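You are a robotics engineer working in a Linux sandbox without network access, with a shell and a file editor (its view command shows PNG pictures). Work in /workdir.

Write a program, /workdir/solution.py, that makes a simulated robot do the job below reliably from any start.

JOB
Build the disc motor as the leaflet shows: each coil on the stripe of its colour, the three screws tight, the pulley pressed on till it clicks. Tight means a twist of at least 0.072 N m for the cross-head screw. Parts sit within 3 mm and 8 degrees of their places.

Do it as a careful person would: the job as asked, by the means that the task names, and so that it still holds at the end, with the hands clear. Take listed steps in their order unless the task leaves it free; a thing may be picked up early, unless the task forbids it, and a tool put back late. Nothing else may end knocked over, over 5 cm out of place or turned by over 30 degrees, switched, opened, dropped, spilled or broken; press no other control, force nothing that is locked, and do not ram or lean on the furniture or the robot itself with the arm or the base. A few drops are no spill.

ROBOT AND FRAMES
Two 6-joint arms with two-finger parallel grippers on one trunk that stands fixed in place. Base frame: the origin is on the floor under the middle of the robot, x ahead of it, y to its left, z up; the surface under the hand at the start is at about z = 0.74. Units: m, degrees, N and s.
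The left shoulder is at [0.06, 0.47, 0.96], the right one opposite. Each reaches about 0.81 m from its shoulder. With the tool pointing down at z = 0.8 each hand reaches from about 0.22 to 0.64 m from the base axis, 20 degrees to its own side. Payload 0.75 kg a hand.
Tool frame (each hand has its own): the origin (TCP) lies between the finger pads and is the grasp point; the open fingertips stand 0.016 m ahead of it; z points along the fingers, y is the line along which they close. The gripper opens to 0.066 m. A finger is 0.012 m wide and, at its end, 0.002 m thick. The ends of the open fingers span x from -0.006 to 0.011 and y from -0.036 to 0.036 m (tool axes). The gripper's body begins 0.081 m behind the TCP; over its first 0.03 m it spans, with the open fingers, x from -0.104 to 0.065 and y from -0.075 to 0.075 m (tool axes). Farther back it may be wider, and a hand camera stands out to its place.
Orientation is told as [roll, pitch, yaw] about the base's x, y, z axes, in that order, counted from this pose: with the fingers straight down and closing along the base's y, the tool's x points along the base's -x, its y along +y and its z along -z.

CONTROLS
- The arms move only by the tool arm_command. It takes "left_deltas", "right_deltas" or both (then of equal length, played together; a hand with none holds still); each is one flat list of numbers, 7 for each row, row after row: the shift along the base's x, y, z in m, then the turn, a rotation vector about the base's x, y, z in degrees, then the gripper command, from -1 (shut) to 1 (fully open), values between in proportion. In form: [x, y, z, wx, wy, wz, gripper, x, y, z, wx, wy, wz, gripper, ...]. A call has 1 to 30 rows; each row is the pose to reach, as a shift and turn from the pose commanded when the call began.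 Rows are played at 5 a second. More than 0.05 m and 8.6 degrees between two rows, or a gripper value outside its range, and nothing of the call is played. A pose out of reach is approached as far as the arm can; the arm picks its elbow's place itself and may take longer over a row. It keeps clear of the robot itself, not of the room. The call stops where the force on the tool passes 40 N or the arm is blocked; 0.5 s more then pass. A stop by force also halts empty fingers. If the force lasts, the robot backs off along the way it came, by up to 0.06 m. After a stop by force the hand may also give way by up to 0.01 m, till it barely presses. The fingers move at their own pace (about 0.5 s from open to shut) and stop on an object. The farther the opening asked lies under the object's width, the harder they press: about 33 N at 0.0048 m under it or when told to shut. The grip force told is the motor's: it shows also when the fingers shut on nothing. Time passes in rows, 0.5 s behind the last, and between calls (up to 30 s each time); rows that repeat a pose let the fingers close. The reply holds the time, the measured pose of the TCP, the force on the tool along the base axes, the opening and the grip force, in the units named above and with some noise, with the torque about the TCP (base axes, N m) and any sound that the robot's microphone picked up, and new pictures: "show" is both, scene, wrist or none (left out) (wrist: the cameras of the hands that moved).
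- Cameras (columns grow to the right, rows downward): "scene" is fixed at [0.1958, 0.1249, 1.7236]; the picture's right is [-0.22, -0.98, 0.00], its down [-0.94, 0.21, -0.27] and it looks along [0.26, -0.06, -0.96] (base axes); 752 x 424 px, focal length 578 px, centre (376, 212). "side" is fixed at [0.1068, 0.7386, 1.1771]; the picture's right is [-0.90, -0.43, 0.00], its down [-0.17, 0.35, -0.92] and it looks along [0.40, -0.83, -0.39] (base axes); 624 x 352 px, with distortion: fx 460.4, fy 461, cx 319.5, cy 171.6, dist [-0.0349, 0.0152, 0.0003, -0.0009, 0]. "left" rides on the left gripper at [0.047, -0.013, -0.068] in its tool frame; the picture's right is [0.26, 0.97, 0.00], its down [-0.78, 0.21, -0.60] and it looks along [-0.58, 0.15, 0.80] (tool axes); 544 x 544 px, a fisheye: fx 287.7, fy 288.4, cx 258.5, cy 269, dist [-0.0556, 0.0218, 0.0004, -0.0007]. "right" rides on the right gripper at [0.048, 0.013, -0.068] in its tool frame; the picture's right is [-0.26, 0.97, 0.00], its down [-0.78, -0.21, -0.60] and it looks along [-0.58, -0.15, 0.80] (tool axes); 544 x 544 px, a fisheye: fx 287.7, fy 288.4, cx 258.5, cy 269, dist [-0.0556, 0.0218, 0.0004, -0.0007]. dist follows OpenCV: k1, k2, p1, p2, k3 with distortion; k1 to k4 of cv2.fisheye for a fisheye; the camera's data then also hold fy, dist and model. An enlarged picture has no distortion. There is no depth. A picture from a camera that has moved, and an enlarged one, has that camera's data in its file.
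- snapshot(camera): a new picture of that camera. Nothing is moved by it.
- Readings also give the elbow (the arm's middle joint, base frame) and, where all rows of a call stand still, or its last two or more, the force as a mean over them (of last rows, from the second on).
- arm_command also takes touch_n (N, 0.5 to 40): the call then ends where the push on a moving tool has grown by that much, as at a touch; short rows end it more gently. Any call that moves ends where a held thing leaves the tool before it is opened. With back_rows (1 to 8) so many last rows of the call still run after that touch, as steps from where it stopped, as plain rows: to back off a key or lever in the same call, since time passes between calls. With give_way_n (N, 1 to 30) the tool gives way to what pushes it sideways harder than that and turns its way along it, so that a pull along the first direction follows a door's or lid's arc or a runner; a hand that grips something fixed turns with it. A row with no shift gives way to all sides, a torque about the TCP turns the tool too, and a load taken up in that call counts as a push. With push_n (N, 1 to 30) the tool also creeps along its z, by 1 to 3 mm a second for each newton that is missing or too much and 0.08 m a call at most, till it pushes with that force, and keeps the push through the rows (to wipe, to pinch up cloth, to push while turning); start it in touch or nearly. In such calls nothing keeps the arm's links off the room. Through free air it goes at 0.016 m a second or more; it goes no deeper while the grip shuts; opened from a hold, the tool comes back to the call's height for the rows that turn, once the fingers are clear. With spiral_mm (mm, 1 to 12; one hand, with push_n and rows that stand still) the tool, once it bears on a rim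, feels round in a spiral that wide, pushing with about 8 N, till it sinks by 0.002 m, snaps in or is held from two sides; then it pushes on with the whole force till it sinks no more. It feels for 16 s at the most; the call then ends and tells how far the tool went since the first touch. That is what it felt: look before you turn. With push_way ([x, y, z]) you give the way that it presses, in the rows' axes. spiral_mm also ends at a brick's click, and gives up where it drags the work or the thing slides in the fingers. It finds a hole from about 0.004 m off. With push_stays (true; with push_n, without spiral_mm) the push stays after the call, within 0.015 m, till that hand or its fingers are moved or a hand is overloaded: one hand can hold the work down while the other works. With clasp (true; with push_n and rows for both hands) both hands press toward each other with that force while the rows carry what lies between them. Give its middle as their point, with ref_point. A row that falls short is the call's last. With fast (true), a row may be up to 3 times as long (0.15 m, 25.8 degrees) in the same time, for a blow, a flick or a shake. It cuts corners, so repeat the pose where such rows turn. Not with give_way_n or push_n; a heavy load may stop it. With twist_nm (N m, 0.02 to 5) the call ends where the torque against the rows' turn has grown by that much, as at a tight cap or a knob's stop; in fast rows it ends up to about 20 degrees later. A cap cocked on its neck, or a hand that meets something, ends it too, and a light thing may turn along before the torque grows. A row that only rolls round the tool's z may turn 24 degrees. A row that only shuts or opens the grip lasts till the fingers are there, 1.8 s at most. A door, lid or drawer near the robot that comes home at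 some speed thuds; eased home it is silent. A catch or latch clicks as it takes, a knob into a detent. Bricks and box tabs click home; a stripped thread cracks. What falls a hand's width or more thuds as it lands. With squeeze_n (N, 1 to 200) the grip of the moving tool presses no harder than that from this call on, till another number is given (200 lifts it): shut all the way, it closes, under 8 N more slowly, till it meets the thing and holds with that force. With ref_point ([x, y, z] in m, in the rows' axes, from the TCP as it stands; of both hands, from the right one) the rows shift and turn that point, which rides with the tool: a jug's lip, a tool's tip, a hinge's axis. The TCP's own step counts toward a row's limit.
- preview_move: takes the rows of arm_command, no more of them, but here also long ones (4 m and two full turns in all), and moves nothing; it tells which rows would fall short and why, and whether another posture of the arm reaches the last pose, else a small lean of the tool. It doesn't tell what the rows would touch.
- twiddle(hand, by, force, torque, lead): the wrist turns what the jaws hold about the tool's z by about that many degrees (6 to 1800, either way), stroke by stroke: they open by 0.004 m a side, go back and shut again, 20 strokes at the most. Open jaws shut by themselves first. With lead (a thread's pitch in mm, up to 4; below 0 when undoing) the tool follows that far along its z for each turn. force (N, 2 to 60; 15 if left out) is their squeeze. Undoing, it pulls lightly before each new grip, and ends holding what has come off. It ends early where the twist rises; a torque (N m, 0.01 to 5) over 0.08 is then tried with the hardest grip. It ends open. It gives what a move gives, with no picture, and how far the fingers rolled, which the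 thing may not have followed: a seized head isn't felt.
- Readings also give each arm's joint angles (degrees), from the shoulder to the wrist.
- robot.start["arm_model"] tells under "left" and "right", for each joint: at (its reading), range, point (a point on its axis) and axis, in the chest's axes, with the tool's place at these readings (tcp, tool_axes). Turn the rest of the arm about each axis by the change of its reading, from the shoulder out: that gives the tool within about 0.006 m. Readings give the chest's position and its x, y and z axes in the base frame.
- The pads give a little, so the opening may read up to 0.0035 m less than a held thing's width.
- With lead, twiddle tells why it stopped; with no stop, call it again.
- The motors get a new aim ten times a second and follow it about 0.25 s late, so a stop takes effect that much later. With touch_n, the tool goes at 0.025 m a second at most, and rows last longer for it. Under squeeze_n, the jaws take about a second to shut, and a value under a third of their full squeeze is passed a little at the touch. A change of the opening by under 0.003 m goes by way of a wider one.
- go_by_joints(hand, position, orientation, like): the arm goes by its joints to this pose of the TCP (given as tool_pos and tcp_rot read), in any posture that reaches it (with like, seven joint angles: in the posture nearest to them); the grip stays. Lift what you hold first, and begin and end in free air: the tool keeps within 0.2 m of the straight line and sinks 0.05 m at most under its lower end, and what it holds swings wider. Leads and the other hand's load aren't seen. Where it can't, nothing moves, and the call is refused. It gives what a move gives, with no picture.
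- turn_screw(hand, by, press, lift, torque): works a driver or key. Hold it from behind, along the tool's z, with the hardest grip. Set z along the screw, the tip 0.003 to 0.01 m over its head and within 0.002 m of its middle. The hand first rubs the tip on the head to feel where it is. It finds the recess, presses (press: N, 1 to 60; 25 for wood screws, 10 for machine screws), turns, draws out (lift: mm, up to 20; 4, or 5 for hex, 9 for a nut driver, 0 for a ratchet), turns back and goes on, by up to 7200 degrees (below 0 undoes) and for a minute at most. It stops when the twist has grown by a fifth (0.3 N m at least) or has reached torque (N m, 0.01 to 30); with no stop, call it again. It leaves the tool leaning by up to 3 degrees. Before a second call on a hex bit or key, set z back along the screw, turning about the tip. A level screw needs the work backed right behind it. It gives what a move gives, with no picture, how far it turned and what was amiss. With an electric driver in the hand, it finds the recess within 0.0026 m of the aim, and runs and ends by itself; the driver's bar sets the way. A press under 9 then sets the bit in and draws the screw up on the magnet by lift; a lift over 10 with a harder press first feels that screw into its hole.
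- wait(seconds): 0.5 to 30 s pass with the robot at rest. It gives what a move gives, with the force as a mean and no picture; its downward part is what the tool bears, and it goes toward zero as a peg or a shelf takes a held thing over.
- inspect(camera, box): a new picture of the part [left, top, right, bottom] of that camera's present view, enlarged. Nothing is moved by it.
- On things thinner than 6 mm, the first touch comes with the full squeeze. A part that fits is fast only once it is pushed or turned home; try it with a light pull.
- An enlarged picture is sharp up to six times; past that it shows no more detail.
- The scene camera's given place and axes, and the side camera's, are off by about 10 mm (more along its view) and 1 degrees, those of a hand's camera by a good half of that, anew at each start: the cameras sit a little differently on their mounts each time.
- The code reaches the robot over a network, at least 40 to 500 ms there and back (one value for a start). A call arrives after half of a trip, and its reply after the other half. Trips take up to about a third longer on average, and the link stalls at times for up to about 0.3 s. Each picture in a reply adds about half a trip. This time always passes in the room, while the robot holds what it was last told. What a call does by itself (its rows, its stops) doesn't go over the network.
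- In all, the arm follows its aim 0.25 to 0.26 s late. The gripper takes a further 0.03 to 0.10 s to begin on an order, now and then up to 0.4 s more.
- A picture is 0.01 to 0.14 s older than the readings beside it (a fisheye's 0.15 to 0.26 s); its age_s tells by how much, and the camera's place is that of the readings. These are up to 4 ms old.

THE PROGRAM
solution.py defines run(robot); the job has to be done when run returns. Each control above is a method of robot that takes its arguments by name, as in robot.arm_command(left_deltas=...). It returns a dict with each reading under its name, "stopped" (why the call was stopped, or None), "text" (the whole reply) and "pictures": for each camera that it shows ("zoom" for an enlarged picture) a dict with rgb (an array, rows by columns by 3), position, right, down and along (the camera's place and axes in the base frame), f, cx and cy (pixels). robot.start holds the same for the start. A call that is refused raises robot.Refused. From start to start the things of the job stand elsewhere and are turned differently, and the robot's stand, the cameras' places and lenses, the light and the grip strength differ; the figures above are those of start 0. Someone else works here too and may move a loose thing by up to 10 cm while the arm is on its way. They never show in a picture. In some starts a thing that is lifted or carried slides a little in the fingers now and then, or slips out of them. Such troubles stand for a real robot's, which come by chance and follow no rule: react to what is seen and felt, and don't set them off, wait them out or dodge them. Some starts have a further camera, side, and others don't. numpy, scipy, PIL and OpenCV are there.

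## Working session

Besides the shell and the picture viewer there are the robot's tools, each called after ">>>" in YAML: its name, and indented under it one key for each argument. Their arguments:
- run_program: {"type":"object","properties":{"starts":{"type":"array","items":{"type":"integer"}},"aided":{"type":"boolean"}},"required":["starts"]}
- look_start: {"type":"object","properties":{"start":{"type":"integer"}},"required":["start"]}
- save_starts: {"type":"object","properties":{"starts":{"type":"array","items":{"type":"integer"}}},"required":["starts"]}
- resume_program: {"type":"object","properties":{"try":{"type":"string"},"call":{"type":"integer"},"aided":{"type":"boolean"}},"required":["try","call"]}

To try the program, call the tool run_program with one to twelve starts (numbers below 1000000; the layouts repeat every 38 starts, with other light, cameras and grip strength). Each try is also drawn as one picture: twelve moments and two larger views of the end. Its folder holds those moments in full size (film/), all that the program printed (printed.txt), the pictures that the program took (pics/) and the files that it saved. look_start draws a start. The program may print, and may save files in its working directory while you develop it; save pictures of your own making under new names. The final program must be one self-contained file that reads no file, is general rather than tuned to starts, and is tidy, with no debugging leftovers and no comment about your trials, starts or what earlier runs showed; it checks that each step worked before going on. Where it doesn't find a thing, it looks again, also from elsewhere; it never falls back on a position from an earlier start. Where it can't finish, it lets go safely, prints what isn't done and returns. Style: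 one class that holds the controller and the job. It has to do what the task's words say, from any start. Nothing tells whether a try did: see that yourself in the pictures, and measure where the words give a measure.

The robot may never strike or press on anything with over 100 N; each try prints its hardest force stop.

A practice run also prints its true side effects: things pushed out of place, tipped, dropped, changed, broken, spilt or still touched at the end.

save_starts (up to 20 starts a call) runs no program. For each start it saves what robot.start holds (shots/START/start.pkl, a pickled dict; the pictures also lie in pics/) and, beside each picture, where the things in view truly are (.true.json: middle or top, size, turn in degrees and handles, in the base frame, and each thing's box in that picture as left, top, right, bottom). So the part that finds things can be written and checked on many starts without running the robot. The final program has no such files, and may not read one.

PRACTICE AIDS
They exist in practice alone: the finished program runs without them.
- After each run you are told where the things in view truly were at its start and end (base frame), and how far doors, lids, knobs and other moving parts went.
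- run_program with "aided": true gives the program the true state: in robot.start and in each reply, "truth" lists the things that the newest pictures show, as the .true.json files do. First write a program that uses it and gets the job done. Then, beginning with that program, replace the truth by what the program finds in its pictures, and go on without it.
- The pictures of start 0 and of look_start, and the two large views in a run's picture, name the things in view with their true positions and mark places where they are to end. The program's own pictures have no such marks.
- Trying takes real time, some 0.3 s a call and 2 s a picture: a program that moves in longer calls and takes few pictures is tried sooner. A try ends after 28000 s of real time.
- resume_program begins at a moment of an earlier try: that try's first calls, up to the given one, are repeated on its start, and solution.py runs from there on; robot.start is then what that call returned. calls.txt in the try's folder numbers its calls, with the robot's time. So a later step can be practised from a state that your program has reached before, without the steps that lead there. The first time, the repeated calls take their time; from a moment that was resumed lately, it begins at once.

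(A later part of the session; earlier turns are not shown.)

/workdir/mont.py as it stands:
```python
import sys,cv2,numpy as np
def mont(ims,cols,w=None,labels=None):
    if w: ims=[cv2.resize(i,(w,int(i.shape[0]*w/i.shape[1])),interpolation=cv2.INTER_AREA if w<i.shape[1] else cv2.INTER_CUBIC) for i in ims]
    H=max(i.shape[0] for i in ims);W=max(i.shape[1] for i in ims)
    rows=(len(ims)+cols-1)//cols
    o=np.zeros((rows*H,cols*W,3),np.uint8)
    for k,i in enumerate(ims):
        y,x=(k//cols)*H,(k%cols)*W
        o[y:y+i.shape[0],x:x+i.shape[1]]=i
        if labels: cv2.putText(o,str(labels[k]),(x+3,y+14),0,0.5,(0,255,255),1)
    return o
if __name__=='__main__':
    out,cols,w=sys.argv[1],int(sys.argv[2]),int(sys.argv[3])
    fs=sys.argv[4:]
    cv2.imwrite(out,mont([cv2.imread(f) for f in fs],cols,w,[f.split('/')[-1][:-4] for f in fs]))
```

>>> run_program:
  starts: [0]

```text
start 0: the program ran to its end; ended at 130 s after 117 calls; force stops 0; side effects: none; picture: runs/005_start0/film.png
truly, at the start (base frame, m): red coil middle [0.55, 0.313, 0.749], turned 163.0 degrees; yellow coil middle [0.492, 0.144, 0.758], turned -88.0 degrees; blue coil middle [0.392, -0.222, 0.758], turned -176.0 degrees; red coil middle [0.6, 0.035, 0.755], turned -7.0 degrees; yellow coil middle [0.599, -0.107, 0.755], turned 131.0 degrees; blue coil middle [0.311, 0.073, 0.758], turned 60.0 degrees; ball bearing middle [0.415, 0.045, 0.761], turned -90.0 degrees; ball bearing middle [0.355, 0.045, 0.761], turned -90.0 degrees; black magnet rotor middle [0.376, 0.202, 0.791], turned 127.0 degrees; brass spacer sleeve middle [0.506, 0.229, 0.749], turned -176.0 degrees; three-armed end plate middle [0.521, -0.26, 0.768], turned -90.0 degrees; cross-head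 screw middle [0.416, -0.325, 0.759], turned 27.0 degrees; cross-head screw middle [0.32, -0.211, 0.759], turned 21.0 degrees; cross-head screw middle [0.292, -0.244, 0.75], turned 2.0 degrees; orange pulley middle [0.507, 0.046, 0.757], turned -35.0 degrees; motor kit board middle [0.45, -0.07, 0.766], turned -90.0 degrees
truly, at the end (base frame, m): red coil middle [0.55, 0.313, 0.749], turned 163.0 degrees; yellow coil middle [0.492, 0.144, 0.758], turned -88.0 degrees; blue coil middle [0.392, -0.222, 0.758], turned -176.0 degrees; red coil middle [0.6, 0.035, 0.755], turned -7.0 degrees; yellow coil middle [0.599, -0.107, 0.755], turned 131.0 degrees; blue coil middle [0.311, 0.073, 0.758], turned 60.0 degrees; ball bearing middle [0.415, 0.045, 0.761], turned -90.0 degrees; ball bearing middle [0.355, 0.046, 0.761], turned -90.0 degrees; black magnet rotor middle [0.376, 0.202, 0.791], turned 127.0 degrees; brass spacer sleeve middle [0.506, 0.229, 0.749], turned -176.0 degrees; three-armed end plate middle [0.521, -0.26, 0.768], turned -90.0 degrees; cross-head screw middle [0.416, -0.325, 0.759], turned 27.0 degrees; cross-head screw middle [0.32, -0.211, 0.759], turned 21.0 degrees; cross-head screw middle [0.292, -0.244, 0.75], turned 2.0 degrees; orange pulley middle [0.507, 0.046, 0.757], turned -35.0 degrees; motor base middle [0.471, -0.07, 0.78], turned -90.0 degrees
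, -35.2, 64.9] F [0.1, -1.2, 2.8] T [0.16, 0.27, 0.13] gap 0.0662 0.1 stop None
23 [ 0.299 -0.246  0.788] t 24.7 right [ 0.296  -0.2493  0.7875] [-0.1, -19.7, 69.6] F [-4.4, -3.7, 3.7] T [0.03, 0.25, 0.01] gap 0.0662 0.0 stop None
29 [ 0.326 -0.234  0.792] t 31.6 right [ 0.3243 -0.2329  0.7916] [0.1, 0.1, 120.4] F [0.4, 1.3, 4.9] T [-0.13, 0.27, -0.08] gap 0.0662 0.1 stop None
34 [ 0.373 -0.252  0.795] t 38.6 right [ 0.3721 -0.2541  0.7934] [0.0, -10.0, 69.5] F [-0.3, -1.5, 5.1] T [-0.1, 0.25, 0.04] gap 0.0662 0.0 stop None
39 [ 0.414 -0.31   0.824] t 45.0 right [ 0.4138 -0.3095  0.8261] [0.7, -30.3, 33.3] F [-5.1, -1.4, 4.6] T [0.08, 0.25, -0.26] gap 0.0662 0.0 stop None
44 [ 0.48  -0.263  0.827] t 50.8 right [ 0.4779 -0.2614  0.8262] [0.1, 0.0, 20.0] F [-6.0, -2.1, 2.4] T [0.2, -0.28, -0.01] gap 0.0662 0.2 stop None
58 [0.274 0.275 0.824] t 65.1 left [0.2754 0.2731 0.8857] [0.6, -40.7, -46.3] F [0.8, -1.9, 0.7] T [0.06, -0.07, 0.02] gap 0.0661 0.0 stop None
64 [0.352 0.217 0.848] t 70.3 left [0.3518 0.2181 0.8474] [0.0, -9.8, -44.8] F [-5.6, 5.3, -0.1] T [-0.15, -0.03, 0.06] gap 0.0661 0.0 stop None
69 [0.436 0.144 0.781] t 76.7 left [0.4369 0.1431 0.781 ] [-0.2, -35.3, -10.2] F [0.6, -2.5, 3.4] T [0.21, -0.04, 0.29] gap 0.0661 0.0 stop None
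74 [0.503 0.319 0.767] t 83.4 left [0.4994 0.3194 0.8085] [-1.0, -35.4, -16.8] F [-2.6, -0.1, 4.3] T [0.26, 0.25, -0.02] gap 0.0661 0.1 stop None
79 [0.489 0.257 0.773] t 90.7 left [0.4904 0.2563 0.7737] [0.2, -20.1, -70.1] F [-0.6, 0.3, 1.9] T [-0.11, -0.31, 0.21] gap 0.0661 0.0 stop None
84 [0.46  0.073 0.782] t 98.0 left [0.4607 0.0733 0.7829] [-0.3, -30.1, -40.0] F [2.0, -2.7, 4.3] T [0.29, 0.16, 0.01] gap 0.0661 0.1 stop None
89 [0.38  0.087 0.785] t 104.2 left [0.3781 0.0877 0.7833] [0.0, -29.9, -60.2] F [-3.4, 2.2, 5.6] T [0.16, 0.22, -0.2] gap 0.0661 0.1 stop None
94 [0.403 0.057 0.784] t 110.7 left [0.4007 0.0576 0.7821] [0.1, 0.2, -60.2] F [-7.7, 8.7, 3.5] T [-0.24, -0.17, 0.02] gap 0.0661 0.0 stop None
107  t 124.7 right [ 0.3828 -0.1201  0.9634] [0.5, 0.6, 89.9] F [9.4, 9.0, 1.9] T [-0.2, 0.25, -0.03] gap 0.0497 0.0 stop None
109  t 126.4 right [ 0.3828 -0.1198  0.9621] [0.4, 0.5, 89.9] F [9.8, 10.4, 1.7] T [-0.27, 0.19, 0.03] gap 0.0331 0.0 stop None
111  t 127.9 right [ 0.3827 -0.1199  0.9623] [0.4, 0.5, 89.9] F [7.3, 7.6, -0.8] T [0.14, -0.02, -0.01] gap 0.0168 0.1 stop None
113  t 129.6 right [ 0.3815 -0.1205  0.9632] [0.8, 0.6, 89.8] F [-1.8, -0.3, -4.2] T [0.19, -0.27, -0.01] gap 0.0 25.1 stop None
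```

```bash
cd /workdir; ls runs; d=$(ls -d runs/* | tail -1); ls $d/pics/*.png | xargs -n1 basename | tr '\n' ' '
```

```text
002_start0
004_start0
005_start0
000_left.png 000_right.png 000_scene.png 000_side.png 006_right.png 007_zoom.png 013_right.png 014_zoom.png 020_zoom.png 021_zoom.png 022_zoom.png 028_right.png 029_zoom.png 035_zoom.png 041_zoom.png 047_zoom.png 053_zoom.png 059_right.png 060_zoom.png 061_zoom.png 062_zoom.png 070_left.png 071_zoom.png 077_zoom.png 083_zoom.png 089_zoom.png 095_zoom.png 101_zoom.png 107_zoom.png 113_zoom.png 120_left.png 121_zoom.png 125_zoom.png 126_zoom.png 128_zoom.png 130_zoom.png 132_zoom.png 135_zoom.png 136_zoom.png 137_zoom.png 138_side.png 
```

```bash
cd /workdir; P=runs/005_start0/pics; F=($(ls $P/*.png | tail -n +5)); python3 mont.py v/a.png 3 544 ${F[@]:1:1} ${F[@]:3:4} ${F[@]:8:4}; python3 mont.py v/b.png 3 544 ${F[@]:12:1} ${F[@]:14:3} ${F[@]:18:5};  python3 mont.py v/c.png 3 544 ${F[@]:23:3} ${F[@]:27:3} ${F[@]:33:3}
```

```text
(no output)
```

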